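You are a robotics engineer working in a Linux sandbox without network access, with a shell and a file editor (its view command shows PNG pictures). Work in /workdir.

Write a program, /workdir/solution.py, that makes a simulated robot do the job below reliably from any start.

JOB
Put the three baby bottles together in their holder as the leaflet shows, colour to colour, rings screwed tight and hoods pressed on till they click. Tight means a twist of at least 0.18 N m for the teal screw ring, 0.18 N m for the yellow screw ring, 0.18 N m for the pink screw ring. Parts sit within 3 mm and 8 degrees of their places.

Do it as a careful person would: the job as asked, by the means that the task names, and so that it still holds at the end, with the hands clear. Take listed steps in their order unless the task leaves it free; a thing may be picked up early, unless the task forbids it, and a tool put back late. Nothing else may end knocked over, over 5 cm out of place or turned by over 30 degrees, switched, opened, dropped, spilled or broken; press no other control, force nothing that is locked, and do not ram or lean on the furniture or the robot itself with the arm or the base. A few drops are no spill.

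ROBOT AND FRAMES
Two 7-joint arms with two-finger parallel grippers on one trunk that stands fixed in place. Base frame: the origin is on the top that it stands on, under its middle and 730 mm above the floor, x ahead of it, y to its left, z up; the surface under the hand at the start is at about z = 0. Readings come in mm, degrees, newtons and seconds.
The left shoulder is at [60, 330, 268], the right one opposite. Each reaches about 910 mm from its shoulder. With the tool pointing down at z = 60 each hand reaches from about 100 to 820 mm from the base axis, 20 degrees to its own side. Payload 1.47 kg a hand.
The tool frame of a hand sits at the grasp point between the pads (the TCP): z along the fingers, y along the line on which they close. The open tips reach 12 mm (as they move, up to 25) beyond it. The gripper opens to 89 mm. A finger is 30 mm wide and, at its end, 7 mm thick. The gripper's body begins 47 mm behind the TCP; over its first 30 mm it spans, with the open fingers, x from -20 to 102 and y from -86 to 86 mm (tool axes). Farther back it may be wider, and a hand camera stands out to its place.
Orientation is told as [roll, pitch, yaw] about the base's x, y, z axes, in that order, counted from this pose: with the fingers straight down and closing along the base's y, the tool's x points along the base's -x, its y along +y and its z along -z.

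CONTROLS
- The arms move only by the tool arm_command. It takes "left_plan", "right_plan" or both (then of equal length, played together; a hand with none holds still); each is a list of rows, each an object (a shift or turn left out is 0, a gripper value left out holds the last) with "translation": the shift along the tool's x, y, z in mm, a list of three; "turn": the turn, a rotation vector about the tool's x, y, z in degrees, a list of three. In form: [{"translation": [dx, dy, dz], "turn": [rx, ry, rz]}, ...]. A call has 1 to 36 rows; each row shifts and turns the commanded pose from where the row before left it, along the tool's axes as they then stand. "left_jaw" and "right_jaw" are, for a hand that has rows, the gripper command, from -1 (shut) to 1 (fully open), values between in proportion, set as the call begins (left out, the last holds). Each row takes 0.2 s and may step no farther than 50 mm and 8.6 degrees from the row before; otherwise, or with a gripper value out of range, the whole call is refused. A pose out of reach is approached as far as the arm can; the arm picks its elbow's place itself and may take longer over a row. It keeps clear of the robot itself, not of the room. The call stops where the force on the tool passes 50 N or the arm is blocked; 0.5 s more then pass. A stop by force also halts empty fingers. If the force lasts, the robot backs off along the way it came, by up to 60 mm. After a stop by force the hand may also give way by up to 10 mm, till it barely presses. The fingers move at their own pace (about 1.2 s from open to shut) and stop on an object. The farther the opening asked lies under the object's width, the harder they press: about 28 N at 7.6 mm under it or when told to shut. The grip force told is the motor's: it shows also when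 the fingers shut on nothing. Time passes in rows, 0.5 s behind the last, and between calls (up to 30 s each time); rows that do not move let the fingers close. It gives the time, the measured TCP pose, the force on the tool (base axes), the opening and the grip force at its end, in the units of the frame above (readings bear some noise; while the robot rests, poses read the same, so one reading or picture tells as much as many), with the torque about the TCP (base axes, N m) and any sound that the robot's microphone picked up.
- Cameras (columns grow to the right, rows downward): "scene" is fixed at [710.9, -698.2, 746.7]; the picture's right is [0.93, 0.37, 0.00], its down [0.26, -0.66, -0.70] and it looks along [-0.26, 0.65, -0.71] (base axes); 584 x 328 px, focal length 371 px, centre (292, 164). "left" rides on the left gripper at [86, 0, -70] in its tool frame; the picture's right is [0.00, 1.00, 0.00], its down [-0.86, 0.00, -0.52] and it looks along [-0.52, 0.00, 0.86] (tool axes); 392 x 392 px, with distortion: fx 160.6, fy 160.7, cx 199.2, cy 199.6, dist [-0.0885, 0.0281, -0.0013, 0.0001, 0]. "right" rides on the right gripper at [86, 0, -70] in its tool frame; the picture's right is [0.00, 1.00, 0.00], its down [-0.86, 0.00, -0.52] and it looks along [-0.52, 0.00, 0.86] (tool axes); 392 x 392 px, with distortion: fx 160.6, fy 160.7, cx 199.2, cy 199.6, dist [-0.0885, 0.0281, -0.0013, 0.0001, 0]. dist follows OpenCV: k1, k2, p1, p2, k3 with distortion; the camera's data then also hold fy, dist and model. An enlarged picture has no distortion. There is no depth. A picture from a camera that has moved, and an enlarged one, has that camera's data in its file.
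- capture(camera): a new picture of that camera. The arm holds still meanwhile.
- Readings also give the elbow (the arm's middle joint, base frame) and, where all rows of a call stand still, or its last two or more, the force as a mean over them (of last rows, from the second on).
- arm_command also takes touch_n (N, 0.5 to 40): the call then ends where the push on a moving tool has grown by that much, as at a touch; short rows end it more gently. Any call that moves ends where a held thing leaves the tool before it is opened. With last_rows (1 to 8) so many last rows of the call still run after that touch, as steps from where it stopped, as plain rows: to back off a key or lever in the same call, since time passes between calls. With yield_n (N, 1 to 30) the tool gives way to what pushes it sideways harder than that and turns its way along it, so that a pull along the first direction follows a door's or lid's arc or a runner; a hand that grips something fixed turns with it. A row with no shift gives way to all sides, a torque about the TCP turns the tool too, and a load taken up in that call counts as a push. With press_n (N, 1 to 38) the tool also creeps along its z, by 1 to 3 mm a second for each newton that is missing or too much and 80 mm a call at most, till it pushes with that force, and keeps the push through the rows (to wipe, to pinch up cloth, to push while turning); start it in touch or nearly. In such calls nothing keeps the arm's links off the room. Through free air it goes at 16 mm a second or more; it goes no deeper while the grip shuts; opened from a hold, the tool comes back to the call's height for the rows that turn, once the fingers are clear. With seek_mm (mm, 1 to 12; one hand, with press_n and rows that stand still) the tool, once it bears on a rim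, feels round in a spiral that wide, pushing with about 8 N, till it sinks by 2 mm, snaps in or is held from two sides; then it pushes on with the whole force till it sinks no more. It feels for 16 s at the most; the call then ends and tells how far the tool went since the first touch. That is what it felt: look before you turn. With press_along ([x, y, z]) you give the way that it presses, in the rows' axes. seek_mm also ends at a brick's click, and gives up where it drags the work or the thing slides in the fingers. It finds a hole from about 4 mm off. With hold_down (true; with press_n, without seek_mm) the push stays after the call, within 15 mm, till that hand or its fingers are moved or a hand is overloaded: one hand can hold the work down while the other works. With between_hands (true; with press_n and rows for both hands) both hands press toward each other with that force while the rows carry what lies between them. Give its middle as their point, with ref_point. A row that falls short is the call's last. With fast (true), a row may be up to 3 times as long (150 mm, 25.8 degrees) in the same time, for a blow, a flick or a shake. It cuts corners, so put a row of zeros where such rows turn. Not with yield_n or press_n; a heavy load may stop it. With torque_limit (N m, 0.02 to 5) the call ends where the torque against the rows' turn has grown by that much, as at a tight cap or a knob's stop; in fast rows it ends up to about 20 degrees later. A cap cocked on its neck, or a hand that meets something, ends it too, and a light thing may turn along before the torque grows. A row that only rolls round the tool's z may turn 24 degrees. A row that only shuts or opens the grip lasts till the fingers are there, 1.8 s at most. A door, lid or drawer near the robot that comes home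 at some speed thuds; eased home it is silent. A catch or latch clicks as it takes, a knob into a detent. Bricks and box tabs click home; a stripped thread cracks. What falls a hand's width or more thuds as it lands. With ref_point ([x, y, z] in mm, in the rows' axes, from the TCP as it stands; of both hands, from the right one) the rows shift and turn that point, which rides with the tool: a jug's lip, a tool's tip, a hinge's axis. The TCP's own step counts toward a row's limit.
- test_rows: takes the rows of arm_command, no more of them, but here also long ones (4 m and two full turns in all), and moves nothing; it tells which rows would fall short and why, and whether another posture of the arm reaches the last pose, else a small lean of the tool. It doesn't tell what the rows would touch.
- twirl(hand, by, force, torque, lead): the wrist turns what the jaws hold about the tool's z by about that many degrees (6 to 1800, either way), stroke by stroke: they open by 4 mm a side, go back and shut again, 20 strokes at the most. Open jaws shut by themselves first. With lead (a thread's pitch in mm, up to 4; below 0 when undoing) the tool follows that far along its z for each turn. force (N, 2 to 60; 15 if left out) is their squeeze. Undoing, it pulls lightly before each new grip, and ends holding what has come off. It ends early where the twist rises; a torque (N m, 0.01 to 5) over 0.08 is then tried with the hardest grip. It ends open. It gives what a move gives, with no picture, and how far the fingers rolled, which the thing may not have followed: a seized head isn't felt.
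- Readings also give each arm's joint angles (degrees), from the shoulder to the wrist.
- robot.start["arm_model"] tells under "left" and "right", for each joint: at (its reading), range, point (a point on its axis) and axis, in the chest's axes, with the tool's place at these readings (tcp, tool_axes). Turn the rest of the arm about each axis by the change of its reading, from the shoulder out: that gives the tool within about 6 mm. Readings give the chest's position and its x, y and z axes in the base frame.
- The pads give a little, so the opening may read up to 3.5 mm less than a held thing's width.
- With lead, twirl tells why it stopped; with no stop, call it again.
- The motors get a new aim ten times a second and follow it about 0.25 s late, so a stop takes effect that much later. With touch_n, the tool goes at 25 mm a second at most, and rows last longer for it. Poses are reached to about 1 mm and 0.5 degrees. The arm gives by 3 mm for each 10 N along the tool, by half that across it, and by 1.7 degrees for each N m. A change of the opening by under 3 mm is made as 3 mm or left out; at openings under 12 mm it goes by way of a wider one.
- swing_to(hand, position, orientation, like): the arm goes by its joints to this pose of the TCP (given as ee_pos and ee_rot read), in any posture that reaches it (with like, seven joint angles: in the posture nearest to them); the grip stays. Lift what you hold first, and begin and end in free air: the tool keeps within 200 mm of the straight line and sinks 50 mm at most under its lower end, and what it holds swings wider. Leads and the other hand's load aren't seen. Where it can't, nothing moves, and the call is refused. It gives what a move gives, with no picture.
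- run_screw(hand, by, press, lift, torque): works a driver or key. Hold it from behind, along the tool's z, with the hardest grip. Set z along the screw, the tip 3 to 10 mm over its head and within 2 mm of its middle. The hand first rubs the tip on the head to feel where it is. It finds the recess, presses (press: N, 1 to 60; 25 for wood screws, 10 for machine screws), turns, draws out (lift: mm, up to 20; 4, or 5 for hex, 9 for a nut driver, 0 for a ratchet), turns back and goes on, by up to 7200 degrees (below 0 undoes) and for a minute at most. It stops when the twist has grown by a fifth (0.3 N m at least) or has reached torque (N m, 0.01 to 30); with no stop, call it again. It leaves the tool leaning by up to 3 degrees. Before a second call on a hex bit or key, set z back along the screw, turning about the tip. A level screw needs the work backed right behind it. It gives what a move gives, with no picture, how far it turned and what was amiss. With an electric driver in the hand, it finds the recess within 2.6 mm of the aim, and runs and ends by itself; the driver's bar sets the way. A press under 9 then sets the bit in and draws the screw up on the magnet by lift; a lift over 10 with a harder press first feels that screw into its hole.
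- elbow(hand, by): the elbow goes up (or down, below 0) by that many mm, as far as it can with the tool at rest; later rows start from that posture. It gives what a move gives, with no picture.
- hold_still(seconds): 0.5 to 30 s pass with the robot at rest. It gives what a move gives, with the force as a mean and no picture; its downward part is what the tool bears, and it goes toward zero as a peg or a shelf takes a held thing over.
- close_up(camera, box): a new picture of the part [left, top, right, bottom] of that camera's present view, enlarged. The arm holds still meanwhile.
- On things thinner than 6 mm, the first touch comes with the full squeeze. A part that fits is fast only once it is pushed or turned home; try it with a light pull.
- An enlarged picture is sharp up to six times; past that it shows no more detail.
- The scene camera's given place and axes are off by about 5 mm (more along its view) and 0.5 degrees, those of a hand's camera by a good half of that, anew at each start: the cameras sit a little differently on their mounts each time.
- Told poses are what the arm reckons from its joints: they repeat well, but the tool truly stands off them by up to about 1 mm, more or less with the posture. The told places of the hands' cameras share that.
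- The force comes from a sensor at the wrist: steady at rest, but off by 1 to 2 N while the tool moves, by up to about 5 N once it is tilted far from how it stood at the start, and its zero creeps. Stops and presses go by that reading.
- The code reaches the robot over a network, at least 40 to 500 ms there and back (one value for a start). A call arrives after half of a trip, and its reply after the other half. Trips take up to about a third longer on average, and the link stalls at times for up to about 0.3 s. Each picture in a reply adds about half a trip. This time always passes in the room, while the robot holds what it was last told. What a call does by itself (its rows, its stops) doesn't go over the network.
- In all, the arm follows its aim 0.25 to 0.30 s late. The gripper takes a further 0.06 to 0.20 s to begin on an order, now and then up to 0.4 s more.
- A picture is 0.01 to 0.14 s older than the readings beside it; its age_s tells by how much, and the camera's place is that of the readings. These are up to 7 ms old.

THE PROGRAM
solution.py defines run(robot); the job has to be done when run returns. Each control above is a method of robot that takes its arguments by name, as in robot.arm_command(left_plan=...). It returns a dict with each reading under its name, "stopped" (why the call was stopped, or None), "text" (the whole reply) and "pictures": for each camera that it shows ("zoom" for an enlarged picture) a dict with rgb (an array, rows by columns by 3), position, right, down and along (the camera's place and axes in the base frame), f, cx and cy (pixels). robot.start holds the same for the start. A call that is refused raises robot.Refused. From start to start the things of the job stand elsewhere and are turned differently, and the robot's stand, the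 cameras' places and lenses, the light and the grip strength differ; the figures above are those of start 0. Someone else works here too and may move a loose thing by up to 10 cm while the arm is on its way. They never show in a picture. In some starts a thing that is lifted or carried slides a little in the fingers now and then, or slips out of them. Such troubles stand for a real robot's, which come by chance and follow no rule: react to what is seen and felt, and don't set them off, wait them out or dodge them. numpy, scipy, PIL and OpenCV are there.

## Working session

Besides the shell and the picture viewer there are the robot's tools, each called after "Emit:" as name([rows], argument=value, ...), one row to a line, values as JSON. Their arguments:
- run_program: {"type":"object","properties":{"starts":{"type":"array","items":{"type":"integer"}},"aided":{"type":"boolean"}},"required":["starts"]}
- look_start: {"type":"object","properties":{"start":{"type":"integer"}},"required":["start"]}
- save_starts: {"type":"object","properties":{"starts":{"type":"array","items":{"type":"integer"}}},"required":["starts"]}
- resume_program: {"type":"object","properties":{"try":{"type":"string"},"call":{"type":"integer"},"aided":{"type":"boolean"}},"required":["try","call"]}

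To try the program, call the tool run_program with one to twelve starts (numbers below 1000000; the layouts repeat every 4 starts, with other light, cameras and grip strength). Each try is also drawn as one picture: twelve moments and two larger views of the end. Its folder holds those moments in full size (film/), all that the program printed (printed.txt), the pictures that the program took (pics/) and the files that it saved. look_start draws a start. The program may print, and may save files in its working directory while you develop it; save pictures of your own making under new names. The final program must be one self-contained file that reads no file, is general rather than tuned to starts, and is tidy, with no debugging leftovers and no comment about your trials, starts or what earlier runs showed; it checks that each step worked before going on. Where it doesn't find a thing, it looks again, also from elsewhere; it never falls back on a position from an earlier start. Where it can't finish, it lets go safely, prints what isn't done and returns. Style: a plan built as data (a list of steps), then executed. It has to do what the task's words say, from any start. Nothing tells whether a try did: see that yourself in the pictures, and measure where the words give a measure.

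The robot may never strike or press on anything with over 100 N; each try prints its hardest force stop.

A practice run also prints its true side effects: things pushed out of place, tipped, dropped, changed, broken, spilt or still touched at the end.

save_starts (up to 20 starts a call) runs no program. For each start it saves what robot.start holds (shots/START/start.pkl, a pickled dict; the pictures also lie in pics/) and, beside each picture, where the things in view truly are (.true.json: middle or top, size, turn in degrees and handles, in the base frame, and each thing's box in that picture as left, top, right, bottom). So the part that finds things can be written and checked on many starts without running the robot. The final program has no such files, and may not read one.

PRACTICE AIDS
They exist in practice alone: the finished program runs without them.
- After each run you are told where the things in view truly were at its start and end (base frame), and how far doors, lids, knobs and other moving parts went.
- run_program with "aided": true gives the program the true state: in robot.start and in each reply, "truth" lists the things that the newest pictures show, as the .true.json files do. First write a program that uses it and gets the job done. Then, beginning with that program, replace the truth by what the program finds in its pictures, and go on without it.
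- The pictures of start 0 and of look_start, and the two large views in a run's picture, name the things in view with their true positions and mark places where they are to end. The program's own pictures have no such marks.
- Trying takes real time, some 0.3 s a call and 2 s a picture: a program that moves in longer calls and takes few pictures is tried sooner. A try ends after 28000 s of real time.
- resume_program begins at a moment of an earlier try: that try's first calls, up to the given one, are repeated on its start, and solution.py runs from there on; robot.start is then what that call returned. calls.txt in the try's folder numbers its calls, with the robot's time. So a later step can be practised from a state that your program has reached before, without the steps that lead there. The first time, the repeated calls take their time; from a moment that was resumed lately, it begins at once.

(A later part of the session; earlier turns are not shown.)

```bash
cd /workdir/src; cat a_base.py b_arm.py
```

```text
"""Puts three vented baby bottles together in their holder.

Lengths are in mm and angles in degrees, in the robot's base frame unless said otherwise.
A pose is a pair (position, axes), with the tool's x, y and z as the columns of axes.
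"""
from collections import Counter, namedtuple
from copy import copy
from dataclasses import dataclass, field, replace
from functools import cache, cached_property
from itertools import combinations

import cv2
import numpy as np
from scipy.optimize import least_squares, linear_sum_assignment
from scipy.spatial.transform import Rotation

HANDS = ("left", "right")
COLOURS = ("teal", "yellow", "pink")
UP = np.array([0.0, 0.0, 1.0])

BOARD_SIZE, BOARD_TOP = np.array([335.0, 920.0]), 9.0
HOLDER_SIZE, HOLDER_TOP = np.array([260.0, 88.0]), 43.0
HOLE_SPACING = 86.0
LEAFLET_SIZE, LEAFLET_LEAN = np.array([414.0, 305.0]), 28.5
PITCH = 3.0
TWIST_AIMED = 0.27      # N m; half as much again as the job asks for

# radius, height: the part's bulk.  onto: what it is set on.  seat: height of its foot when it is set there.
# entry: how far above that it meets the opening or rim that guides it.  drop: from how far it may be let go.
# grip: height of the grasp point over its foot.  girth: its width there.  wide, shut: jaw openings round it and on it.
Kind = namedtuple("Kind", "radius height onto seat entry drop grip girth wide shut", defaults=[None] * 6)
KINDS = {
    "hole": Kind(44.0, 0.0, None, HOLDER_TOP),
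    "bottle": Kind(26.0, 96.0, "hole", 15.0, 28.0, 3.0, 76.0, 52.0, 70, 43),
    "vent": Kind(20.3, 67.0, "bottle", 50.2, 10.0, 8.0, 84.0, 39.8, 56, 31),
    "nipple": Kind(20.3, 39.0, "vent", 114.5, 4.0, 5.5, 30.0, 30.8, 50, 22),
    "ring": Kind(26.3, 21.0, "nipple", 105.2, 10.0, 2.5, 37.0, 46.5, 64, 37),
    "hood": Kind(27.0, 48.0, "ring", 113.2, 9.0, 2.5, 47.0, 53.5, 70, 42),
}
RING_HOME = 99.7        # height of a ring's foot at the end of its thread


class Trouble(Exception):
    """Something did not go as planned."""


# How far a part has come: a hood is fast once it has clicked, a ring once it is tight.
LOOSE, SET, RUN_DOWN, FAST = range(4)


@dataclass(eq=False)
class Part:
    """A round thing: foot is the middle of its underside, axis points from there to its top."""
    kind: str
    colour: str
    foot: np.ndarray
    axis: np.ndarray = field(default_factory=UP.copy)
    stage: int = LOOSE
    held: bool = False
    lost: bool = False
    squeeze: np.ndarray = field(default_factory=np.eye(3).copy)

    def __str__(self):
        return f"{self.kind} for the {self.colour} bottle" if self.kind in ("vent", "nipple") else f"{self.colour} {self.kind}"

    @property
    def hue(self):
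        """The thin yellow rim of a hole may look as pale as wood."""
        if (self.kind, self.colour) == ("hole", "yellow"):
            return "warm"
        return {"vent": "blue", "nipple": "tan"}.get(self.kind, self.colour)

    @property
    def middle(self):
        return self.foot + self.axis * KINDS[self.kind].height / 2

    @property
    def upright(self):
        return slant(self.axis) < 45

    @property
    def frame(self):
        across = unit(np.cross(self.axis, [0.31, 0.95, 0.02]))
        return self.squeeze @ np.stack([across, np.cross(self.axis, across), self.axis], 1)

    @property
    def bounds(self):
        """Points round the part's foot and top."""
        rim = level(np.arange(0.0, 360.0, 30.0)) * KINDS[self.kind].radius
        return self.to_base(np.vstack([rim, rim + UP * KINDS[self.kind].height]))

    def turned(self, turn):
        """The part, turned about its middle."""
        return replace(self, foot=self.middle + turn @ (self.foot - self.middle), axis=turn @ self.axis)

    def to_base(self, points):
        return self.foot + points @ self.frame.T

    def to_own(self, points):
        return (points - self.foot) @ np.linalg.inv(self.frame).T


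# ---------------------------------------------------------------- geometry

def unit(v):
    v = np.asarray(v, float)
    return v / np.maximum(np.linalg.norm(v, axis=-1, keepdims=True), 1e-9)


def wrap(angle):
    return (angle + 180.0) % 360.0 - 180.0


def ramp(x, zero, one):
    return np.clip((x - zero) / (one - zero), 0.0, 1.0)


def lattice(*ranges):
    """All combinations of the values, one to a row."""
    return np.stack(np.meshgrid(*ranges, indexing="ij"), -1).reshape(-1, len(ranges)).astype(float)


def azimuth(v):
    return np.degrees(np.arctan2(v[..., 1], v[..., 0]))


def level(heading):
    """The level direction with this azimuth."""
    a = np.radians(heading)
    return np.stack([np.cos(a), np.sin(a), 0.0 * a], -1)


def spin(axis, angle):
    return Rotation.from_rotvec(np.multiply.outer(angle, unit(axis)), degrees=True).as_matrix()


def slant(axis):
    """Angle between a direction and the vertical."""
    return float(np.degrees(np.arccos(np.clip(axis[2], -1.0, 1.0))))


def inside(corners, point):
    """How far a point lies inside an outline; below zero it is outside."""
    return cv2.pointPolygonTest(corners, (float(point[0]), float(point[1])), True)


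def pointing_down(heading=0.0, lean=0.0):
    """Tool axes with the camera towards heading; a lean swings the wrist over to that side."""
    return spin(UP, heading) @ np.diag([1.0, -1.0, -1.0]) @ spin([0, 1, 0], -lean)


def axes_of(rpy):
    return Rotation.from_euler("xyz", rpy, degrees=True).as_matrix() @ pointing_down(180.0)


def rpy_of(axes):
    return Rotation.from_matrix(axes @ pointing_down(180.0).T).as_euler("xyz", degrees=True)


def leaflet_frame(place):
    """Middle of the leaflet and its axes (across, up the sheet, out of it).

    Its place is the middle of its lower edge (x, y) and the heading that it faces.
    """
    heading, lean = place[..., 2], np.radians(LEAFLET_LEAN)
    across, rise = level(heading + 90.0), UP * np.cos(lean) - level(heading) * np.sin(lean)
    return place * [1, 1, 0] + 2 * UP + rise * LEAFLET_SIZE[1] / 2, np.stack([across, rise, np.cross(across, rise)], -1)
# ---------------------------------------------------------------- the robot's body

# Rows of balls that fill the links of an arm that points straight up:
# link, first and last middle (ahead, inward, up from the shoulder), radius, count.
LINK_BALLS = [
    (0, (0, 0, -225), (0, 0, -60), 50, 5),
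    (1, (0, -2, 0), (0, 45, 0), 49, 2),
    (2, (-19, 92, -19), (-19, 92, 122), 29, 6),
    (2, (19, 92, -19), (19, 92, 122), 29, 6),
    (2, (0, 72, 0), (0, 72, 104), 48, 4),
    (2, (0, 40, 104), (0, 0, 104), 47, 2),
    (2, (0, 0, 140), (0, 0, 200), 44, 3),
    (3, (5, 0, 230), (52, 0, 293), 47, 3),
    (4, (52, -35, 293), (52, -68, 293), 46, 2),
    (4, (25, -68, 320), (-25, -55, 365), 45, 3),
    (4, (-25, 0, 360), (-25, 0, 460), 45, 4),
    (5, (-25, 0, 490), (-25, -52, 555), 42, 3),
    (5, (-25, -56, 585), (-25, -52, 635), 41, 2),
    (6, (-25, -15, 635), (-25, 22, 635), 43, 2),
    (6, (-52, 14, 628), (-101, 0, 618), 44, 3),
    (6, (-70, 6, 655), (-70, 6, 655), 44, 1),
    (6, (-101, 0, 650), (-101, 0, 720), 43, 3),
]
MAST_BALLS = np.array([(-25, 0, 20, 55)] + [(-25, 0, z, 42) for z in range(70, 800, 45)], float)
FINGER_BALLS, JAW_BALLS = 12, 20


def hand_balls(opening):
    """Balls (x, y, z, radius) that fill a hand, in its tool frame; the fingers come first, then the rest of the jaws."""
    half = opening / 2
    balls = [(x, side * (half + 6), z, 8) for side in (1, -1) for x in (-8, 8) for z in (15, 3, -9)]
    for side in (1, -1):
        balls += [(0, side * (half + 9), -24, 13), (0, side * (half + 24), -38, 13),
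                  (0, side * (half + 39), -32 - 0.4 * opening, 11), (0, side * 54, -72, 12)]
    balls += [(0, side * y, z, r) for y, z, r in ((26, -70, 26), (26, -100, 30), (13, -130, 35))
              for side in (-1, 0, 1)]
    balls += [(-44, 0, -92, 21), (-44, 0, -109, 21), (92, 0, -82, 21), (70, 0, -100, 10), (50, 0, -113, 10)]
    return np.array(balls, float)


def gap_between(a, b):
    """Least gap between two sets of balls (..., count, 4); leading dimensions broadcast."""
    squares = (a[..., :3] ** 2).sum(-1)[..., None] + (b[..., :3] ** 2).sum(-1)[..., None, :]
    squares -= 2 * a[..., :3] @ np.swapaxes(b[..., :3], -1, -2)
    return (np.sqrt(np.maximum(squares, 0)) - a[..., 3, None] - b[..., None, :, 3]).min((-1, -2))


class Arm:
    """Kinematics and bulk of one arm; every method takes many postures at once."""

    def __init__(self, start, hand):
        model = start["arm_model"][hand]
        origin, chest = np.array(start["chest position"]), np.array(start["chest axes"]).T
        self.mirror = -1 if hand == "left" else 1
        self.limits = np.array(model["range"]) + [6, -6]
        self.points = np.array(model["point"]) @ chest.T + origin
        self.axes = unit(np.array(model["axis"]) @ chest.T)
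        turns, shifts = (each[0] for each in self.frames(-np.array([model["at"]])))
        self.points = np.einsum("kij,kj->ki", turns[:7], self.points) + shifts[:7]
        self.axes = np.einsum("kij,kj->ki", turns[:7], self.axes)
        self.tcp = turns[7] @ (chest @ model["tcp"] + origin) + shifts[7]
        self.tool = turns[7] @ chest @ np.array(model["tool_axes"]).T
        self.shoulder = self.points[1]
        rows = [(link, *(self.shoulder + chest @ (middle * [1, self.mirror, 1])), radius)
                for link, first, last, radius, count in LINK_BALLS for middle in np.linspace(first, last, count)]
        self.link_of, self.link_balls = np.array(rows)[:, 0].astype(int), np.array(rows)[:, 1:]

    def frames(self, postures):
        turns, shifts = [np.tile(np.eye(3), (len(postures), 1, 1))], [np.zeros((len(postures), 3))]
        for point, axis, angles in zip(self.points, self.axes, postures.T):
            turn = spin(axis, angles)
            shifts.append(shifts[-1] + np.einsum("nij,nj->ni", turns[-1], point - turn @ point))
            turns.append(turns[-1] @ turn)
        return np.stack(turns, 1), np.stack(shifts, 1)

    def pose(self, posture):
        turns, shifts = self.frames(posture[None])
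        return turns[0, 7] @ self.tcp + shifts[0, 7], turns[0, 7] @ self.tool

    def roll_sense(self, posture):
        """The sign of a roll about the tool's z that brings the last joint towards its middle."""
        return -np.copysign(1.0, posture[6] * (self.axes[6] @ self.tool[:, 2]))

    def solve(self, position, axes, postures, keep_first=False, rounds=25):
        """Moves the postures the least way to the poses; also tells which of them got there."""
        postures = np.array(postures, float)
        for _ in range(rounds):
            turns, shifts = self.frames(postures)
            tcp = turns[:, 7] @ self.tcp + shifts[:, 7]
            twist = Rotation.from_matrix(axes @ np.swapaxes(turns[:, 7] @ self.tool, 1, 2)).as_rotvec()
            error = np.concatenate([(position - tcp) / 300, twist], 1)
            joint_axes = np.einsum("nkij,kj->nki", turns[:, :7], self.axes)
            joint_points = np.einsum("nkij,kj->nki", turns[:, :7], self.points) + shifts[:, :7]
            effect = np.concatenate([np.cross(joint_axes, tcp[:, None] - joint_points) / 300, joint_axes], 2)
            effect[:, 0] *= not keep_first
            step = effect @ np.linalg.solve(np.swapaxes(effect, 1, 2) @ effect + 1e-3 * np.eye(6), error[..., None])
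            step = step[..., 0] / np.maximum(1, np.abs(step).max(1) / 0.4)
            postures = np.clip(postures + np.degrees(step), *self.limits.T)
        return postures, np.linalg.norm(error, axis=1) < 0.002

    def reach(self, positions, axes):
        """Elbow-up postures for the poses, with the first joint set in steps; and the pose of each."""
        firsts = np.arange(-100.0, 121.0, 10.0)
        index = np.repeat(np.arange(len(positions)), len(firsts))
        positions, axes, firsts = positions[index], axes[index], np.resize(firsts, len(index))
        bearing = azimuth(positions - 200 * axes[:, :, 2] - self.shoulder)
        seeds = np.tile([0.0, 15.0, 0.0, 100.0, 0.0, 70.0, 0.0], (len(index), 1))
        seeds[:, 0], seeds[:, 2] = firsts, self.mirror * bearing - firsts
        seeds[:, 6] = -self.mirror * wrap(azimuth(axes[:, :, 1]) + 90 - bearing)
        near = np.abs(seeds[:, 2]) < 75
        if not near.any():
            return seeds[near], index[near]
        postures, reached = self.solve(positions[near], axes[near], seeds[near], keep_first=True)
        reached &= (np.abs(postures[:, 2]) < 80) & (postures[:, 3] > 35) & (postures[:, 5] > 12)
        return postures[reached], index[near][reached]

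    def balls(self, postures, hand):
        """Balls of the links and of the hand (given in the tool frame), in these postures."""
        turns, shifts = self.frames(postures)
        links = np.einsum("nkij,kj->nki", turns[:, self.link_of], self.link_balls[:, :3]) + shifts[:, self.link_of]
        held = np.einsum("nij,kj->nki", turns[:, 7], hand[:, :3] @ self.tool.T + self.tcp) + shifts[:, 7:]
        return tuple(np.concatenate([middles, np.broadcast_to(radii[:, None], (*middles.shape[:2], 1))], 2)
                     for middles, radii in ((links, self.link_balls[:, 3]), (held, hand[:, 3])))


class Bench:
    """What is known to stand on the table; doubt is how far off the leaflet may still be."""

    def __init__(self):
        self.parts = [Part(kind, colour, UP * (HOLDER_TOP if kind == "hole" else BOARD_TOP),
                           stage=SET if kind == "hole" else LOOSE, lost=True) for kind in KINDS for colour in COLOURS]
        self.holes = self.parts[:len(COLOURS)]
        self.stands = []
        self.board = self.leaflet = None
        self.doubt = 0.0

    def find(self, kind, colour):
        return next(part for part in self.parts if (part.kind, part.colour) == (kind, colour))

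    def base_of(self, part):
        return self.find(KINDS[part.kind].onto, part.colour)

    def stack(self, colour):
        """The hole of a colour and what has been set in it, from below."""
        return [part for part in self.parts if part.colour == colour and part.stage > LOOSE]

    def loose(self):
        return [part for part in self.parts if part.stage == LOOSE and not part.lost and not part.held]

    def at(self, spot):
        """The parts that stand over one another at a spot."""
        return [part for part in self.parts if np.linalg.norm((part.middle - spot)[:2]) < 15]

    @property
    def holder(self):
        return np.mean([hole.foot for hole in self.holes], 0)

    @property
    def row(self):
        """Direction of the row of holes."""
        return unit(max((a.foot - b.foot for a, b in combinations(self.holes, 2)), key=np.linalg.norm))

    def carried(self, part, moves):
        """How a part in the holder shifts if that is moved by (x, y, turn)."""
        arm = part.foot - self.holder
        return moves * [1, 1, 0] + spin(UP, moves[..., 2]) @ arm - arm

    def move_holder(self, move):
        for part, shift in [(part, self.carried(part, move)) for part in self.parts if part.stage > LOOSE]:
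            part.foot = part.foot + shift

    def beside_holder(self, points):
        """Level distance of points from the holder."""
        offsets = (points[..., :3] - self.holder) @ np.stack([self.row, np.cross(UP, self.row)], 1)
        return np.linalg.norm(np.maximum(np.abs(offsets) - HOLDER_SIZE / 2, 0), axis=-1)

    def floors(self, spot):
        """Heights at which a thing may rest at a spot."""
        edge, holder = inside(self.board, spot), self.beside_holder(spot)
        return [height for height, possible in ((BOARD_TOP, edge > -15), (0.0, edge < 15), (HOLDER_TOP, holder < 15)) if possible]

    def free_spots(self, near, count=8):
        """Spots on the board with room round them, some way apart, those near a point first."""
        spots = lattice(*(np.arange(low, high, 20.0) for low, high in zip(self.board.min(0), self.board.max(0))), [BOARD_TOP])
        columns, found = self.columns(), []
        room = (np.linalg.norm(spots[:, None, :2] - columns[:, :2], axis=2) - columns[:, 2]).min(1)
        room = np.min([room, self.beside_holder(spots), [1.4 * inside(self.board, spot) for spot in spots]], 0)
        merits = np.minimum(room, 110) - 0.06 * np.linalg.norm(spots - near, axis=1)
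        for index in np.argsort(-merits):
            if room[index] > 50 and all(np.linalg.norm(spots[index] - spot) > 70 for spot in found):
                found.append(spots[index])
        return found[:count]

    def columns(self, ignore=()):
        """Upright cylinders (x, y, radius, top) that cover the things."""
        rows = [(x, y, 11.0, 55.0) for x, y in self.stands]
        for part in self.parts:
            if not (part.held or part.lost or part in ignore):
                kind, rise = KINDS[part.kind], abs(part.axis[2])
                spread = np.sqrt(max(0.0, 1 - rise ** 2))
                rows.append((*part.middle[:2], kind.radius + spread * kind.height / 2,
                             part.middle[2] + rise * kind.height / 2 + spread * kind.radius))
        return np.array(rows or [(0.0, 0.0, 0.0, 0.0)])

    def top_near(self, a, b, within, ignore=()):
        """Height of the tallest thing that stands near the line from a to b."""
        columns = self.columns(ignore)
        along, offsets = (b - a)[:2], columns[:, :2] - a[:2]
        share = np.clip(offsets @ along / max(along @ along, 1.0), 0, 1)
        near = np.linalg.norm(offsets - share[:, None] * along, axis=1) < within + columns[:, 2]
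        return columns[near, 3].max(initial=BOARD_TOP)

    def gap_to_things(self, balls, ignore=()):
        columns = self.columns(ignore)
        beside = np.hypot(balls[..., 0, None] - columns[:, 0], balls[..., 1, None] - columns[:, 1]) - columns[:, 2]
        above = balls[..., 2, None] - columns[:, 3]
        if not any(hole in ignore for hole in self.holes):
            beside = np.concatenate([beside, self.beside_holder(balls)[..., None]], -1)
            above = np.concatenate([above, balls[..., 2, None] - HOLDER_TOP], -1)
        return (np.hypot(np.maximum(beside, 0), np.maximum(above, 0)) - balls[..., 3, None]).min((-1, -2))

    def gap_to_leaflet(self, balls):
        middle, axes = leaflet_frame(self.leaflet)
        beyond = np.abs((balls[..., :3] - middle) @ axes) - [*LEAFLET_SIZE / 2, 2.0]
        return (np.linalg.norm(np.maximum(beyond, 0), axis=-1) - balls[..., 3]).min(-1) - self.doubt
```

```bash
cd /workdir/src; cat c_motion.py
```

```text
# ---------------------------------------------------------------- moving

# A way to do something with a hand: the poses that it passes and its posture at each.
Way = namedtuple("Way", "hand poses postures merit")
# A part in the jaws, with its foot and axis in the tool frame.
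Hold = namedtuple("Hold", "part foot axis")

ENOUGH_ROOM = 22.0


def hold_of(part, pose):
    """How a part lies in jaws that shut on it in this pose."""
    position, axes = pose
    return Hold(part, (part.foot - position) @ axes, part.axis @ axes)


class Hands:
    """Commands the arms, and keeps them clear of the things, the leaflet and each other."""

    def __init__(self, robot, bench):
        self.robot, self.bench, self.reading = robot, bench, robot.start
        self.arms = {hand: Arm(robot.start, hand) for hand in HANDS}
        self.aim = {hand: self.pose(hand) for hand in HANDS}
        self.holds = dict.fromkeys(HANDS)
        self.sounds = []

    def pose(self, hand):
        return np.array(self.reading[f"{hand}_ee_pos"], float), axes_of(self.reading[f"{hand}_ee_rot"])

    def posture(self, hand):
        return np.array(self.reading[f"{hand}_joint angles"], float)

    def opening(self, hand):
        return self.reading[f"{hand}_grip_width"]

    def grips(self, hand):
        """Whether the jaws bear on something."""
        return self.reading[f"{hand}_grasp_force"] > 2.5 and self.opening(hand) > 3

    def force(self, hand):
        return np.array(self.reading[f"{hand}_wrist_force"], float)

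    def moment(self, hand):
        return np.array(self.reading[f"{hand}_moment"], float)

    def held(self, hand):
        """The part that a hand holds, brought up to date with the hand's pose."""
        (position, axes), hold = self.pose(hand), self.holds[hand]
        squeeze = min(1.0, self.opening(hand) / KINDS[hold.part.kind].girth)
        hold.part.foot, hold.part.axis = position + axes @ hold.foot, axes @ hold.axis
        hold.part.squeeze = np.eye(3) + np.outer(axes[:, 1], axes[:, 1]) * (squeeze - 1)
        return hold.part

    @staticmethod
    def other(hand):
        return HANDS[1 - HANDS.index(hand)]

    # Commands.

    def take_reading(self, reply):
        self.reading = reply
        if reply.get("heard"):
            self.sounds.append(str(reply["heard"]))
        return reply["stopped"]

    def move(self, hand, poses, opening=None, touch=None, step=45.0, turn=8.0, rest=0):
        """Straight through the poses; None in place of a pose waits for a row. Tells whether it touched."""
        rows, (position, axes) = [], self.aim[hand]
        for pose in list(poses) + [None] * rest:
            target, target_axes = pose or (position, axes)
            twist = Rotation.from_matrix(axes.T @ target_axes).as_rotvec(degrees=True)
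            most = turn if np.hypot(*twist[:2]) < 0.02 else 8.0
            count = int(max(1, np.ceil(np.linalg.norm(target - position) / step),
                            np.ceil(np.linalg.norm(twist) / most - 1e-6)))
            shift, twist = (target - position) / count, twist / count
            for _ in range(count):
                row = {"translation": (axes.T @ shift).tolist(), "turn": twist.tolist()}
                position, axes = position + shift, axes @ Rotation.from_rotvec(twist, degrees=True).as_matrix()
                rows.append((row, (position, axes)))
        options = {} if touch is None else {"touch_n": touch}
        if opening is not None:
            options[f"{hand}_jaw"] = float(np.clip(opening / 44.5 - 1, -1, 1))
        for first in range(0, len(rows), 36):
            batch = rows[first:first + 36]
            stopped = self.take_reading(self.robot.arm_command(**{f"{hand}_plan": [row for row, _ in batch]}, **options))
            if stopped or "out of reach" in self.reading["text"]:
                self.aim[hand] = self.pose(hand)
                if stopped and "as much as was asked" in stopped:
                    return True
                raise Trouble(f"the {hand} hand stopped: {stopped or 'out of reach'}")
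            self.aim[hand] = batch[-1][1]
        return False

    def bearing_side(self, hand):
        """The side on which the foot of a held part bears, felt under a light push. Ends just clear of it."""
        self.move(hand, [self.shifted(hand, -2.2 * UP)], rest=2)
        force, moment, lever = self.force(hand), self.moment(hand), self.held(hand).foot - self.pose(hand)[0]
        self.move(hand, [self.shifted(hand, 4.5 * UP)], rest=2)
        return unit(np.cross(UP, 1000 * (moment - self.moment(hand)) - np.cross(lever, force - self.force(hand))))

    def grip(self, hand, opening):
        self.move(hand, [None], opening)

    def take(self, hand, part, pose):
        self.holds[hand], part.held = hold_of(part, pose), True

    def disown(self, hand):
        """Notes that a hand holds its part no more."""
        part = self.held(hand)
        self.holds[hand], part.held, part.squeeze = None, False, np.eye(3)

    def shifted(self, hand, shift):
        position, axes = self.aim[hand]
        return position + shift, axes

    def settle(self, hand, pose, within, tries=3):
        """Corrects the level position of a free hand until it reads within that distance of the pose."""
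        for _ in range(tries):
            error = (pose[0] - self.pose(hand)[0]) * [1, 1, 0]
            if np.linalg.norm(error) < within:
                break
            self.move(hand, [self.shifted(hand, error if np.linalg.norm(error) > 1.2 else 0.7 * error)])

    def rise(self, hand, height, opening=None):
        """Straight up, unless the hand is that high already."""
        if height > self.aim[hand][0][2] + 1:
            self.move(hand, [self.shifted(hand, UP * (height - self.aim[hand][0][2]))], opening)

    def swing(self, hand, posture, pose=None):
        position, axes = pose or self.arms[hand].pose(posture)
        try:
            stopped = self.take_reading(self.robot.swing_to(
                hand=hand, position=position.tolist(), orientation=rpy_of(axes).tolist(), like=posture.tolist()))
        except self.robot.Refused as refusal:
            raise Trouble(f"the {hand} arm found no way: {refusal}") from None
        self.aim[hand] = self.pose(hand) if stopped else (position, axes)
        if stopped:
            raise Trouble(f"the {hand} hand stopped: {stopped}")

    # Room.

    def bulk(self, hand, opening=None, hold=None):
        """Balls of a hand and of what it holds, in its tool frame."""
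        hold = hold or self.holds[hand]
        balls = hand_balls(self.opening(hand) if opening is None else opening)
        if hold is None:
            return balls
        kind = KINDS[hold.part.kind]
        around = np.cross(hold.axis, unit(np.cross(hold.axis, [0.3, 1.0, 0.0])))
        rim = spin(hold.axis, np.arange(0, 360, 60)) @ around * (kind.radius - 9)
        middles = [hold.foot + hold.axis * h + rim for h in np.linspace(8, kind.height - 8, int(kind.height // 20) + 1)]
        return np.vstack([balls, np.pad(np.vstack(middles), ((0, 0), (0, 1)), constant_values=10.0)])

    def body(self, hand, postures=None, bulk=None):
        postures = self.posture(hand)[None] if postures is None else postures
        return np.concatenate(self.arms[hand].balls(postures, self.bulk(hand) if bulk is None else bulk), 1)

    def room(self, hand, postures, bulk, ignore=(), others=None, spare=0.0):
        """For each posture, by how much its tightest gap passes the margin for such a gap."""
        arm = self.arms[hand]
        links, held = arm.balls(postures, bulk)
        moving = np.concatenate([links[:, arm.link_of > 0], held], 1)
        outer = np.concatenate([links[:, arm.link_of > 4], held], 1)
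        solid = np.concatenate([links[:, arm.link_of > 2], held[:, FINGER_BALLS:len(hand_balls(0))]], 1)
        others = self.body(self.other(hand))[0] if others is None else others
        return np.min([
            self.bench.gap_to_things(outer, ignore) - 3 - spare,
            self.bench.gap_to_leaflet(links[:, arm.link_of > 0]) - 17,
            self.bench.gap_to_leaflet(held) - 9 - spare,
            (solid[..., 2] - solid[..., 3]).min(1) - BOARD_TOP - 6,
            (held[..., 2] - held[..., 3]).min(1) - (BOARD_TOP + spare if spare else -ENOUGH_ROOM),
            gap_between(moving, MAST_BALLS) - 10,
            gap_between(moving, others) - 15,
            gap_between(outer, links[:, arm.link_of < 3]) - 20,
        ], 0)

    def swing_room(self, hand, postures):
        """Gap between shoulder and leaflet, if a swing ends with the first joint somewhat off the one asked."""
        arm, gaps = self.arms[hand], []
        off = np.outer(4 + 26 / (1 + np.abs(postures[:, 1]) / 1.5), [1, 0, -1, 0, 0, 0, 0])
        for share in (-1, -0.5, 0.5, 1):
            links, _ = arm.balls(postures + share * off, np.zeros((1, 4)))
            gaps.append(self.bench.gap_to_leaflet(links[:, (arm.link_of == 1) | (arm.link_of == 2)]))
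        return np.min(gaps, 0) - 7

    def pedestal(self, hand):
        arm = self.arms[hand]
        return arm.link_balls[arm.link_of == 0]

    def ways(self, hand, choices, bulk, ignore=(), origin=None, bonus=None):
        """Ranks the choices, each a list of poses to pass in straight moves, with all their postures.

        Of the other arm only the base counts here, because the rest of it can be moved away.
        """
        arm = self.arms[hand]
        positions = np.array([[pose[0] for pose in poses] for poses in choices])
        axes = np.array([[pose[1] for pose in poses] for poses in choices])
        postures, index = arm.reach(positions[:, 0], axes[:, 0])
        chain, room = [], self.swing_room(hand, postures) if len(index) else np.zeros(0)
        for k in range(positions.shape[1]):
            if k and len(index):
                postures, reached = arm.solve(positions[index, k], axes[index, k], postures, rounds=10)
                room[~reached | (postures[:, 3] < 30)] = -np.inf
            if len(index):
                room = np.minimum(room, self.room(hand, postures, bulk, ignore, self.pedestal(self.other(hand))))
            chain = [each[room > 0] for each in chain + [postures]]
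            postures, index, room = chain[-1], index[room > 0], room[room > 0]
        chain = np.stack(chain, 1)
        origin = self.posture(hand) if origin is None else origin
        merit = (np.minimum(room, ENOUGH_ROOM) + 0.05 * np.minimum(room, 60)
                 - 0.03 * np.abs(chain[:, 0] - origin).max(1) - 0.04 * np.abs(chain[:, :, 2]).max(1)
                 - 0.3 * np.maximum(np.abs(chain[:, :, 6]).max(1) - 130, 0)
                 - 0.3 * np.maximum(50 - chain[:, :, 3].min(1), 0))
        if bonus is not None:
            merit += np.asarray(bonus)[index]
        return [Way(hand, choices[index[i]], chain[i], merit[i]) for i in np.argsort(-merit)]

    # Routes.

    @staticmethod
    def between(a, b):
        return np.linspace(a, b, int(np.abs(b - a).max() / 2.5) + 2)

    def route(self, hand, goal, others=None):
        """Postures to swing through, the last being the goal; None if there is no free route."""
        return self.route_with(4.0, hand, goal, others) or self.route_with(-4.0, hand, goal, others)

    def route_with(self, least, hand, goal, others):
        """A route that has this much room, or nearly as much as its ends."""
        arm, start, bulk = self.arms[hand], self.posture(hand), self.bulk(hand)
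        least = min(least, self.room(hand, np.array([start, goal]), bulk, others=others, spare=10.0).min() - 3.0)

        def free(a, b):
            return self.room(hand, self.between(a, b), bulk, others=others, spare=10.0).min() > least

        def raised(posture, height):
            position, axes = arm.pose(posture)
            if position[2] > height - 10:
                return posture
            higher, reached = arm.solve(np.r_[position[:2], height], axes, posture[None], keep_first=True)
            return higher[0] if reached[0] and self.swing_room(hand, higher)[0] > 0 else posture

        if free(start, goal):
            return [goal]
        for height in (170, 220, 280, 350, 430):
            first, last = raised(start, height), raised(goal, height)
            for stops in ([first], [last], [first, last]):
                path = [start] + [stop for stop in stops if stop is not start and stop is not goal] + [goal]
                if len(path) > 2 and all(free(a, b) for a, b in zip(path, path[1:])):
                    return path[1:]
        random = np.random.default_rng(0)
        for height in (280, 430):
            first, last = raised(start, height), raised(goal, height)
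            scatter = random.normal(size=(300, 7)) * [35, 25, 35, 25, 15, 20, 50]
            detours = np.clip((first + last) / 2 + scatter, *arm.limits.T)
            detours = detours[(self.room(hand, detours, bulk, others=others, spare=10.0) > 10)
                              & (self.swing_room(hand, detours) > 10)]
            lengths = np.linalg.norm(detours - first, axis=1) + np.linalg.norm(detours - last, axis=1)
            for detour in detours[np.argsort(lengths)[:50]]:
                path = [start, detour, goal]
                if not free(start, detour):
                    path.insert(1, first)
                if not free(detour, goal):
                    path.insert(-1, last)
                if all(free(a, b) for a, b in zip(path, path[1:])):
                    return path[1:]
        return None

    def follow(self, hand, route, pose=None):
        for posture in route[:-1]:
            self.swing(hand, posture)
        self.swing(hand, route[-1], pose)

    def go(self, hand, posture, pose=None):
        """Goes to a posture while the other arm stays where it is."""
        route = self.route(hand, posture)
        if route is None:
            raise Trouble(f"the {hand} arm has no free way")
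        self.follow(hand, route, pose)

    def stand_aside(self, hand, swept):
        """Takes an arm away from the balls that the other arm is about to sweep, if it is near them."""
        if gap_between(self.body(hand)[0, len(self.pedestal(hand)):], swept) > 45:
            return
        rests = np.array([(first, lean, bearing - first, bend, 0, 180 - bend - lean, self.posture(hand)[6])
                          for first in range(-120, 100, 15) for bearing in range(-100, 31, 20)
                          for lean, bend in ((12, 85), (-20, 110)) if abs(bearing - first) < 130], float)
        rests[:, 6] = np.clip(rests[:, 6], -100, 100)
        bodies = self.body(hand, rests)[:, len(self.pedestal(hand)):]
        away = np.array([gap_between(body, swept) for body in bodies])
        room = np.minimum(self.room(hand, rests, self.bulk(hand), spare=10.0), self.swing_room(hand, rests))
        merit = (np.minimum(away, 45) + 0.2 * np.minimum(away, 200) + np.minimum(room, ENOUGH_ROOM)
                 - 0.1 * np.abs(rests - self.posture(hand)).max(1) - 0.06 * np.abs(rests[:, 2]))
        for i in np.argsort(-merit)[:12]:
            route = self.route(hand, rests[i]) if room[i] > 0 and away[i] > 15 else None
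            if route:
                return self.follow(hand, route)
        raise Trouble(f"the {hand} arm has no place to stand aside")

    def begin(self, ways, bulk=None):
        """Goes to the first pose of the best of the ways that can be got to; gives that way."""
        for way in ways[:8]:
            hand, other = way.hand, self.other(way.hand)
            route = self.route(hand, way.postures[0], self.pedestal(other))
            if route is None:
                continue
            path = [self.posture(hand), *route, *way.postures[1:]]
            passed = np.vstack([self.between(a, b)[::-4] for a, b in zip(path, path[1:])])
            self.stand_aside(other, self.body(hand, passed, bulk).reshape(-1, 4))
            self.follow(hand, route, way.poses[0])
            return way
        raise Trouble("no free way was found")
```

```bash
cd /workdir/src; sed -n 1,420p e_steps.py
```

```text
# ---------------------------------------------------------------- the steps

FINGER_REACH = 25.0
PINCH_DEPTH = 19.0      # the pads bear on a part this far beyond the grasp point
LEANS = (-55.0, 35.0)   # how far a hand can lean either way with its fingers at the board
SQUARE_HOLD = 28.0      # a part that tips more than this in the jaws is put down and taken again
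STEM = (22.0, 26, 1)    # a vent's stem: where the pads bear on it, and the jaw openings round it and on it

# Tool axes to choose from; how far from a part's foot the pads bear; jaw openings round it and on it.
Grasp = namedtuple("Grasp", "axes along wide shut")


def useful_grasps(part):
    """Grasps that bring a part nearer to standing on its seat, the handiest first."""
    kind = KINDS[part.kind]
    usual = kind.grip - PINCH_DEPTH, kind.wide, kind.shut
    if part.upright:
        tilt = Rotation.align_vectors([part.axis], [UP])[0].as_matrix()
        return [Grasp([tilt @ pointing_down(heading, lean) for heading in HEADINGS], *usual) for lean in (0, 12, -12, 24, -24)]
    tops, where = [azimuth(part.axis)], usual
    if part.axis[2] < -0.7:
        tops, where = HEADINGS, STEM if part.kind == "vent" else usual
    return [Grasp([pointing_down(top + 180 * (lean < 0), lean) for top in tops], *where) for lean in (*LEANS, -45.0)]


def other_grasps(part):
    """Grasps that will only do to move a part to where there is more room."""
    kind = KINDS[part.kind]

    def grasp(turns, leans, where):
        headings = HEADINGS if abs(part.axis[2]) > 0.7 else azimuth(part.axis) + np.array(turns)
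        return Grasp([pointing_down(heading, lean) for heading in headings for lean in leans], *where)

    leans = (0, 15, -15, 30, -30, -45)
    spots = {"bottle": (48, 20, 72), "vent": (62,) * (abs(part.axis[2]) < 0.7), "nipple": (8,)}.get(part.kind, [kind.height / 2])
    grasps = [grasp((0, 180), leans, (along, 2 * kind.radius + 11, kind.shut)) for along in spots]
    if part.kind == "vent":
        grasps.append(grasp((0, 180), leans[:3], STEM))
    if part.kind != "bottle" and abs(part.axis[2]) < 0.7:
        length = kind.height + kind.radius * abs(part.axis[2])
        grasps.append(grasp((90, 270), leans, (kind.height / 2, length + 14, kind.height - 10)))
    return grasps


class Assembler:
    """Does the steps of the plan. Each raises Trouble if it fails, and may be begun again after recover."""

    def __init__(self, robot):
        self.bench = Bench()
        self.hands = Hands(robot, self.bench)
        self.eyes = Eyes(robot, self.hands, self.bench)
        self.surveyed = False

    # Ways to come at things from above.

    def from_above(self, spot, end, below):
        """Poses to look at a spot, to stand over it and to end at it; the hand's load hangs so far below it."""
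        position, axes = end
        out = unit(axes[:, 0] * [1, 1, 0])
        back = position - out * max(0.0, axes @ [86.0, 0.0, -70.0] @ out - 34)
        height = max(self.bench.top_near(spot, spot, 110) + 22 + below, position[2] + 20)
        return [(np.r_[back[:2], height], axes), (np.r_[position[:2], height], axes), end]

    def picking(self, part, axes, along):
        pinch = part.foot + part.axis * along
        position = pinch - PINCH_DEPTH * axes[:, 2]
        below = np.abs(axes[2]) @ [15.0, KINDS[part.kind].radius, FINGER_REACH]
        floor = min(part.bounds[:, 2].min() + 4, self.bench.floors(pinch)[0])
        position[2] = max(position[2], floor + below + 3)
        return self.from_above(part.middle, (position, axes), below + 25 * (not part.upright))

    def bringing(self, hold, part, axes):
        """Poses to bring a held part to the pose given by part."""
        position = part.foot - axes @ hold.foot
        return self.from_above(part.middle, (position, axes), max(position[2] - part.bounds[:, 2].min(), FINGER_REACH))

    def seating(self, hold, heading):
        """Poses to stand a held part on its seat, with the hand's camera towards heading."""
        part, axes = hold.part, pointing_down(heading) @ Rotation.align_vectors([-UP], [hold.axis])[0].as_matrix()
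        return self.bringing(hold, replace(part, foot=np.r_[self.bench.base_of(part).foot[:2], KINDS[part.kind].seat], axis=UP), axes)

    @staticmethod
    def can_seat(hold):
        """A vent cannot stand on the board, so it goes to its bottle even if it is held aslant, but by its head."""
        if hold.part.kind == "vent":
            return slant(-hold.axis) < 50 and np.linalg.norm(hold.foot - PINCH_DEPTH * UP) > 45
        return slant(-hold.axis) < SQUARE_HOLD

    def ways_to_seat(self, hand, hold, origin=None):
        choices = [self.seating(hold, heading) for heading in HEADINGS]
        bulk = self.hands.bulk(hand, KINDS[hold.part.kind].wide, hold)
        return self.hands.ways(hand, choices, bulk, [hold.part, *self.bench.stack(hold.part.colour)], origin)

    def ways_to_put_down(self, hand, hold, origin=None):
        """Ways to set a held part on a free spot: upright if the hand can lean so, or else on its side or its top."""
        part, leans = hold.part, np.arange(LEANS[0], LEANS[1] + 1)
        slants = np.array([slant(pointing_down(0, lean) @ hold.axis) for lean in leans])
        for rest in [0.0] * (part.kind != "vent") + [90 - LYING[part.kind], 180.0]:
            misses = np.abs(slants - rest) + 0.05 * np.abs(leans)
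            if misses.min() < SQUARE_HOLD:
                break
        choices = [self.bringing(hold, resting(part, axes @ hold.axis, spot + UP), axes)
                   for axes in (pointing_down(heading, leans[misses.argmin()]) for heading in HEADINGS[::2])
                   for spot in self.bench.free_spots(part.middle)]
        bulk = self.hands.bulk(hand, KINDS[part.kind].wide, hold)
        return self.hands.ways(hand, choices, bulk, [part], origin) if choices else []

    def ways_to_pick(self, part, grasps):
        """One of the grasps and ways to pick a part by it, for the hand that has the most room there and further on."""
        options = []
        for rank, grasp in enumerate(grasps):
            for hand in HANDS:
                picks = self.hands.ways(hand, [self.picking(part, axes, grasp.along) for axes in grasp.axes],
                                        hand_balls(grasp.wide), [part, *self.bench.at(part.middle)])
                if picks:
                    hold = hold_of(part, picks[0].poses[-1])
                    onward = (self.ways_to_seat if self.can_seat(hold) else self.ways_to_put_down)(hand, hold, picks[0].postures[0])
                    reach = np.linalg.norm((part.foot - self.hands.arms[hand].shoulder)[:2])
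                    options += [(picks[0].merit + way.merit - 0.02 * abs(reach - 400) - 4 * rank, grasp, picks) for way in onward[:1]]
            if any(merit > 12 for merit, *_ in options):
                break
        return max(options, key=lambda option: option[0])[1:] if options else None

    def choose_pick(self, part):
        """The part to pick, the grasp and the ways. What is hemmed in is first moved, or else its neighbour is."""
        distances = {other: np.linalg.norm(other.middle - part.middle) for other in self.bench.loose()
                     if other is part or not (other.kind == "vent" and other.upright)}
        for target in sorted(distances, key=distances.get):
            for grasps in (useful_grasps(target), other_grasps(target)) if distances[target] < 100 else ():
                if found := self.ways_to_pick(target, grasps):
                    return target, *found
        raise Trouble(f"neither hand can get at the {part}")

    # Fitting a part.

    def pick(self, part, grasp, ways):
        hands, way = self.hands, self.hands.begin(ways)
        hand, axes, before = way.hand, way.poses[0][1], azimuth(part.axis)
        self.eyes.confirm(hand, part)
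        if abs(part.axis[2]) < 0.7:
            axes = spin(UP, azimuth(part.axis) - before) @ axes
        _, above, pose = self.picking(part, axes, grasp.along)
        hands.move(hand, [above], grasp.wide)
        if hands.move(hand, [pose], touch=5, step=10):
            part.lost = True
            raise Trouble(f"the fingers met something at the {part}")
        if part.upright:
            self.eyes.confirm(hand, part, within=4.0)
            pose = self.picking(part, axes, grasp.along)[-1]
        hands.settle(hand, pose, 1.0, tries=1)
        hands.grip(hand, grasp.shut)
        if not hands.grips(hand):
            part.lost = True
            raise Trouble(f"the fingers did not shut on the {part}")
        hands.take(hand, part, pose)
        lift = self.bench.top_near(part.foot, part.foot, 110) + 30 - part.bounds[:, 2].min()
        hands.rise(hand, pose[0][2] + max(lift, 40))
        return hand

    def check_hold(self, hand):
        """Tells whether the part in the jaws can go to its seat as it is held."""
        seen = self.hands.grips(hand) and self.eyes.measure_hold(hand)
        if not self.hands.grips(hand):
            raise Trouble(f"the {self.hands.holds[hand].part} has slipped out of the fingers")
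        return seen and self.can_seat(self.hands.holds[hand])

    def let_go(self, hand):
        hands, part = self.hands, self.hands.holds[hand].part
        hands.disown(hand)
        hands.grip(hand, max(KINDS[part.kind].wide, hands.opening(hand) + 14))
        hands.rise(hand, part.bounds[:, 2].max() + FINGER_REACH + 25)

    def handiest(self, hold, ways):
        """Of the ways to put a held part down, those first after which it can be taken to some use."""
        alike = {}
        for way in ways:
            alike.setdefault(id(way.poses), []).append(way)
        for group in list(alike.values())[:40]:
            position, axes = group[0].poses[-1]
            part = replace(hold.part, foot=position + axes @ hold.foot, axis=axes @ hold.axis, squeeze=np.eye(3))
            if part.upright or self.ways_to_pick(part, useful_grasps(part)):
                return group[:4] + ways
        return ways

    def put_down(self, hand):
        """Sets what a hand holds on a free spot, and sees how it has come to rest."""
        hands, part, hold = self.hands, self.hands.held(hand), self.hands.holds[hand]
        position, axes = hands.begin(self.handiest(hold, self.ways_to_put_down(hand, hold))).poses[-1]
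        hands.move(hand, [(np.r_[position[:2], hands.aim[hand][0][2]], axes)])
        if not hands.move(hand, [(position + 25 * UP, axes)], touch=4, step=10):
            hands.move(hand, [(position - 12 * UP, axes)], touch=3, step=3)
        self.let_go(hand)
        part.lost = True
        self.eyes.examine(part, part)

    def ease_on(self, hand, height):
        """Lowers a held part until the hand is at this height; where it catches on a rim, it is shifted off that."""
        hands, part = self.hands, self.hands.holds[hand].part
        kind, goes_inside = KINDS[part.kind], part.kind in ("bottle", "vent")
        for _ in range(8):
            hands.move(hand, [hands.shifted(hand, UP * (height - 4 - hands.aim[hand][0][2]))], touch=3, step=3)
            if hands.pose(hand)[0][2] < height + kind.drop:
                return
            side = hands.bearing_side(hand)
            hands.move(hand, [hands.shifted(hand, side * (-1.2 if goes_inside else 1.2))])
        raise Trouble(f"the {part} does not go onto the {self.bench.base_of(part)}")

    def place(self, hand):
        hands, part = self.hands, self.hands.holds[hand].part
        kind, base = KINDS[part.kind], self.bench.base_of(part)
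        heading = azimuth(hands.begin(self.ways_to_seat(hand, hands.holds[hand])).poses[0][1][:, 1]) + 90
        self.eyes.confirm(hand, base)
        hands.move(hand, [self.seating(hands.holds[hand], heading)[1]])
        if not self.check_hold(hand):
            raise Trouble(f"the {part} has shifted in the fingers")
        _, above, (position, axes) = self.seating(hands.holds[hand], heading)
        near = position + UP * (kind.entry + 6), axes
        hands.move(hand, [above])
        if hands.move(hand, [near], touch=5, step=10):
            raise Trouble(f"the {part} met something over the {base}")
        hands.settle(hand, near, 0.5)
        self.ease_on(hand, position[2])
        self.let_go(hand)
        if self.eyes.seat_height(hand, part) is None:
            raise Trouble(f"the {part} does not sit in its place")

    def fit(self, part):
        """Brings a part to its seat; one that cannot be held squarely is first set upright."""
        hand = next((hand for hand in HANDS if self.hands.holds[hand]), None) or self.pick(*self.choose_pick(part))
        if self.check_hold(hand) and self.hands.holds[hand].part is part:
            self.place(hand)
        else:
            self.put_down(hand)

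    # Screwing a ring down.

    def inward(self, hand):
        """The way to aim a downward push, since the arm gives outward under it."""
        position = self.hands.pose(hand)[0]
        return 0.25 * unit((self.hands.arms[hand].shoulder - position) * [1, 1, 0]) - UP

    def run_down(self, ring):
        """Turns the ring to the end of its thread, pushing so that the bottle stays behind."""
        hands, kind = self.hands, KINDS["ring"]
        ways = []
        for sweep in (240.0, 180.0, 120.0):
            def poses(heading):
                position = ring.foot + UP * kind.grip
                turning = [(position, pointing_down(heading - turn)) for turn in np.arange(0, sweep + 1, 30.0)]
                return self.from_above(ring.foot, turning[0], FINGER_REACH)[:2] + turning
            for hand in HANDS:
                ways += hands.ways(hand, [poses(heading) for heading in HEADINGS[::2]], hand_balls(kind.wide),
                                   self.bench.stack(ring.colour), bonus=np.full(len(HEADINGS), sweep / 15))
            if ways and max(way.merit for way in ways) > sweep / 15:
                break
        way = hands.begin(sorted(ways, key=lambda way: -way.merit))
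        hand = way.hand
        self.eyes.confirm(hand, ring)
        turns = [axes for _, axes in way.poses[2:]]
        sink = PITCH * (len(turns) - 1) / 12
        position = ring.foot + UP * (kind.grip + 1)
        hands.move(hand, [(np.r_[position[:2], way.poses[1][0][2]], turns[0])], kind.wide)
        if hands.move(hand, [(position, turns[0])], touch=5, step=10):
            raise Trouble(f"the fingers met something at the {ring}")
        sunk = max(0.0, kind.seat - 1 - ring.foot[2])
        for _ in range(int(12 / sink)):
            hands.settle(hand, (position, turns[0]), 0.7, tries=1)
            hands.grip(hand, kind.shut)
            free = hands.aim[hand][0]
            pressed = free + 7 * self.inward(hand)
            hands.move(hand, [(pressed, turns[0])], step=3.5, rest=1)
            before = hands.pose(hand)[0][2]
            hands.move(hand, [(pressed - UP * sink * k / (len(turns) - 1), axes) for k, axes in enumerate(turns)][1:], turn=15)
            gain = before - hands.pose(hand)[0][2]
            sunk, ring.foot = sunk + gain, ring.foot - UP * gain
            hands.move(hand, [(np.r_[free[:2], hands.pose(hand)[0][2] + 1], turns[-1])])
            hands.grip(hand, kind.wide)
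            if sunk > 3.2 and gain < 0.6 * sink or sunk > 5.3:
                break
            position = np.r_[position[:2], max(ring.foot[2], RING_HOME) + kind.grip + 1]
            hands.move(hand, [(position, axes) for axes in turns[::-1]][1:], turn=15)
        hands.rise(hand, way.poses[1][0][2])
        if (self.eyes.seat_height(hand, ring) or np.inf) > RING_HOME + 2:
            raise Trouble(f"the {ring} has not run down its thread")
        ring.stage = RUN_DOWN

    def ways_to_tighten(self, ring):
        """Pairs of ways: for one hand to hold the bottle from the side, for the other to turn the ring."""
        hands, row = self.hands, azimuth(self.bench.row)
        waist, top = np.r_[ring.foot[:2], 66.0], ring.foot + UP * (KINDS["ring"].grip + 1)
        pairs = []
        for side in (row + 90, row - 90):
            holding, turning = [], []
            for off, lean in ((0, 52), (0, 48), (-6, 52), (6, 52)):
                axes, out = pointing_down(side + off, lean), level(side + off)
                end = waist - 13 * axes[:, 2]
                holding.append([(end + out * back + UP * up, axes) for back, up in ((30, 125), (25, 80), (12, 20), (0, 0))])
            for off in (0, -10, 10):
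                axes = spin(UP, off) @ pointing_down(side + 180, 3)
                first, last = spin(UP, 12) @ axes, spin(UP, -12) @ axes
                turning.append([(top - 45 * level(side) + UP * 70, first), (top + UP * 45, first), (top, first), (top, last)])
            for holder in HANDS:
                turner = hands.other(holder)
                holds = hands.ways(holder, holding, hand_balls(70), self.bench.stack(ring.colour)[1:])[:12]
                turns = hands.ways(turner, turning, hand_balls(60), self.bench.stack(ring.colour))[:24]
                for hold in holds:
                    fixed = hands.body(holder, hold.postures[-1:], hand_balls(52))[0]
                    for turn in turns:
                        gap = gap_between(hands.body(turner, turn.postures, hand_balls(60)), fixed).min()
                        if gap > 0:
                            pairs.append((hold.merit + turn.merit + 2 * min(gap, 12), hold, turn))
        return [pair[1:] for pair in sorted(pairs, key=lambda pair: -pair[0])]

    def twist_ring(self, ring, way):
        """Turns a ring on in short strokes until the wrist feels the twist aimed at; gives the twist."""
        hands, hand, first = self.hands, way.hand, way.poses[2][1]
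        self.eyes.confirm(hand, ring)
        top = ring.foot + UP * (KINDS["ring"].grip + 1)
        hands.move(hand, [(top + UP * 45, first)], 60)
        try:
            if hands.move(hand, [(top, first)], touch=6, step=10):
                raise Trouble(f"the fingers met something at the {ring}")
            hands.settle(hand, (top, first), 0.8, tries=1)
            top = hands.aim[hand][0]
            for _ in range(16):
                zero = hands.moment(hand)[2]
                hands.grip(hand, 34)
                for angle in (6, 12, 18, 24):
                    hands.move(hand, [(top, spin(UP, -angle) @ first)], rest=2)
                    if hands.moment(hand)[2] - zero > TWIST_AIMED:
                        return hands.moment(hand)[2] - zero
                hands.grip(hand, 60)
                hands.move(hand, [(top, first)], turn=12)
            return 0.0
        finally:
            hands.grip(hand, 60)
            hands.move(hand, [(top + UP * 45, first), way.poses[0]])

    def tighten(self, ring):
        """One hand holds the bottle from the side while the other twists the ring."""
        hands, pairs = self.hands, self.ways_to_tighten(ring)
        if not pairs:
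            raise Trouble(f"the {ring.colour} bottle cannot be held from the side")
        hold, turn = pairs[0]
        holder, turner = hold.hand, turn.hand
        hands.begin([hold], hand_balls(70))
        hands.move(holder, hold.poses[1:2], 70)
        if hands.move(holder, hold.poses[2:], touch=8, step=10):
            ring.lost = True
            raise Trouble(f"the fingers met something beside the {ring.colour} bottle")
        try:
            hands.settle(holder, hold.poses[-1], 0.8, tries=1)
            hands.grip(holder, 40)
            if not hands.grips(holder):
                ring.lost = True
                raise Trouble(f"the fingers did not shut on the {ring.colour} bottle")
            hands.go(turner, turn.postures[0], turn.poses[0])
            twist = self.twist_ring(ring, turn)
        finally:
            leaving = np.vstack([hands.between(a, b) for a, b in zip(hold.postures, hold.postures[1:])])
            hands.stand_aside(turner, hands.body(holder, leaving, hand_balls(70)).reshape(-1, 4))
            hands.grip(holder, 70)
            hands.move(holder, hold.poses[-2::-1], step=20)
        if twist < TWIST_AIMED:
            raise Trouble(f"the {ring} has not come tight")
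        print(f"The {ring} took a twist of {twist:.2f} N m.")
        ring.stage = FAST

    # Pressing a hood on.

    def press(self, hood):
        hands = self.hands
        top = hood.foot + UP * (KINDS["hood"].height + FINGER_REACH)
        choices = [self.from_above(hood.foot, (top, pointing_down(heading)), FINGER_REACH) for heading in HEADINGS]
        ways = [way for hand in HANDS for way in hands.ways(hand, choices, hand_balls(0), self.bench.stack(hood.colour))]
        way = hands.begin(sorted(ways, key=lambda way: -way.merit))
        hand, axes = way.hand, way.poses[0][1]
        self.eyes.confirm(hand, hood)
        top = hood.foot + UP * (KINDS["hood"].height + FINGER_REACH)
        hands.grip(hand, 0)
        hands.move(hand, [(np.r_[top[:2], way.poses[1][0][2]], axes), (top + UP * 8, axes)])
        hands.settle(hand, (top, axes), 0.7)
        zero = hands.force(hand)
        hands.move(hand, [hands.shifted(hand, -UP * 16)], touch=3, step=3)
        hands.sounds.clear()
        for _ in range(16):
            drift = (hands.pose(hand)[0] - top) * [1, 1, 0]
            push = (hands.force(hand) - zero)[2]
            if hands.sounds or push > 45:
                break
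            hands.move(hand, [hands.shifted(hand, np.clip((47 - push) / 3.5, 0.7, 3.5) * self.inward(hand) - 0.7 * drift)], rest=1)
        hands.move(hand, [(top + UP * 4, axes), (top + UP * 40, axes)], step=10)
        hands.grip(hand, 60)
        if not hands.sounds:
            raise Trouble(f"the {hood} has not clicked")
        hood.stage = FAST

    # Beginning, mending and ending.

    def survey(self, _):
        self.eyes.survey()
        self.surveyed = True

    def withdraw(self):
        """Opens the hands that hold no part, and lifts both off the work; the upper one first."""
        hands = self.hands
        for hand in sorted(HANDS, key=lambda hand: -hands.pose(hand)[0][2]):
            if hands.holds[hand]:
                hands.move(hand, [], rest=4)
                if not hands.grips(hand):
                    hands.holds[hand].part.lost = True
                    hands.disown(hand)
            if not hands.holds[hand] and hands.opening(hand) < 56:
                hands.grip(hand, max(hands.opening(hand) + 16, 50))
            position = hands.pose(hand)[0]
            load = KINDS[hands.holds[hand].part.kind].grip + 20 if hands.holds[hand] else FINGER_REACH
            hands.rise(hand, self.bench.top_near(position, position, 110) + load + 40)

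    def recover(self):
        """Gets clear after a trouble, and finds what has gone astray."""
```

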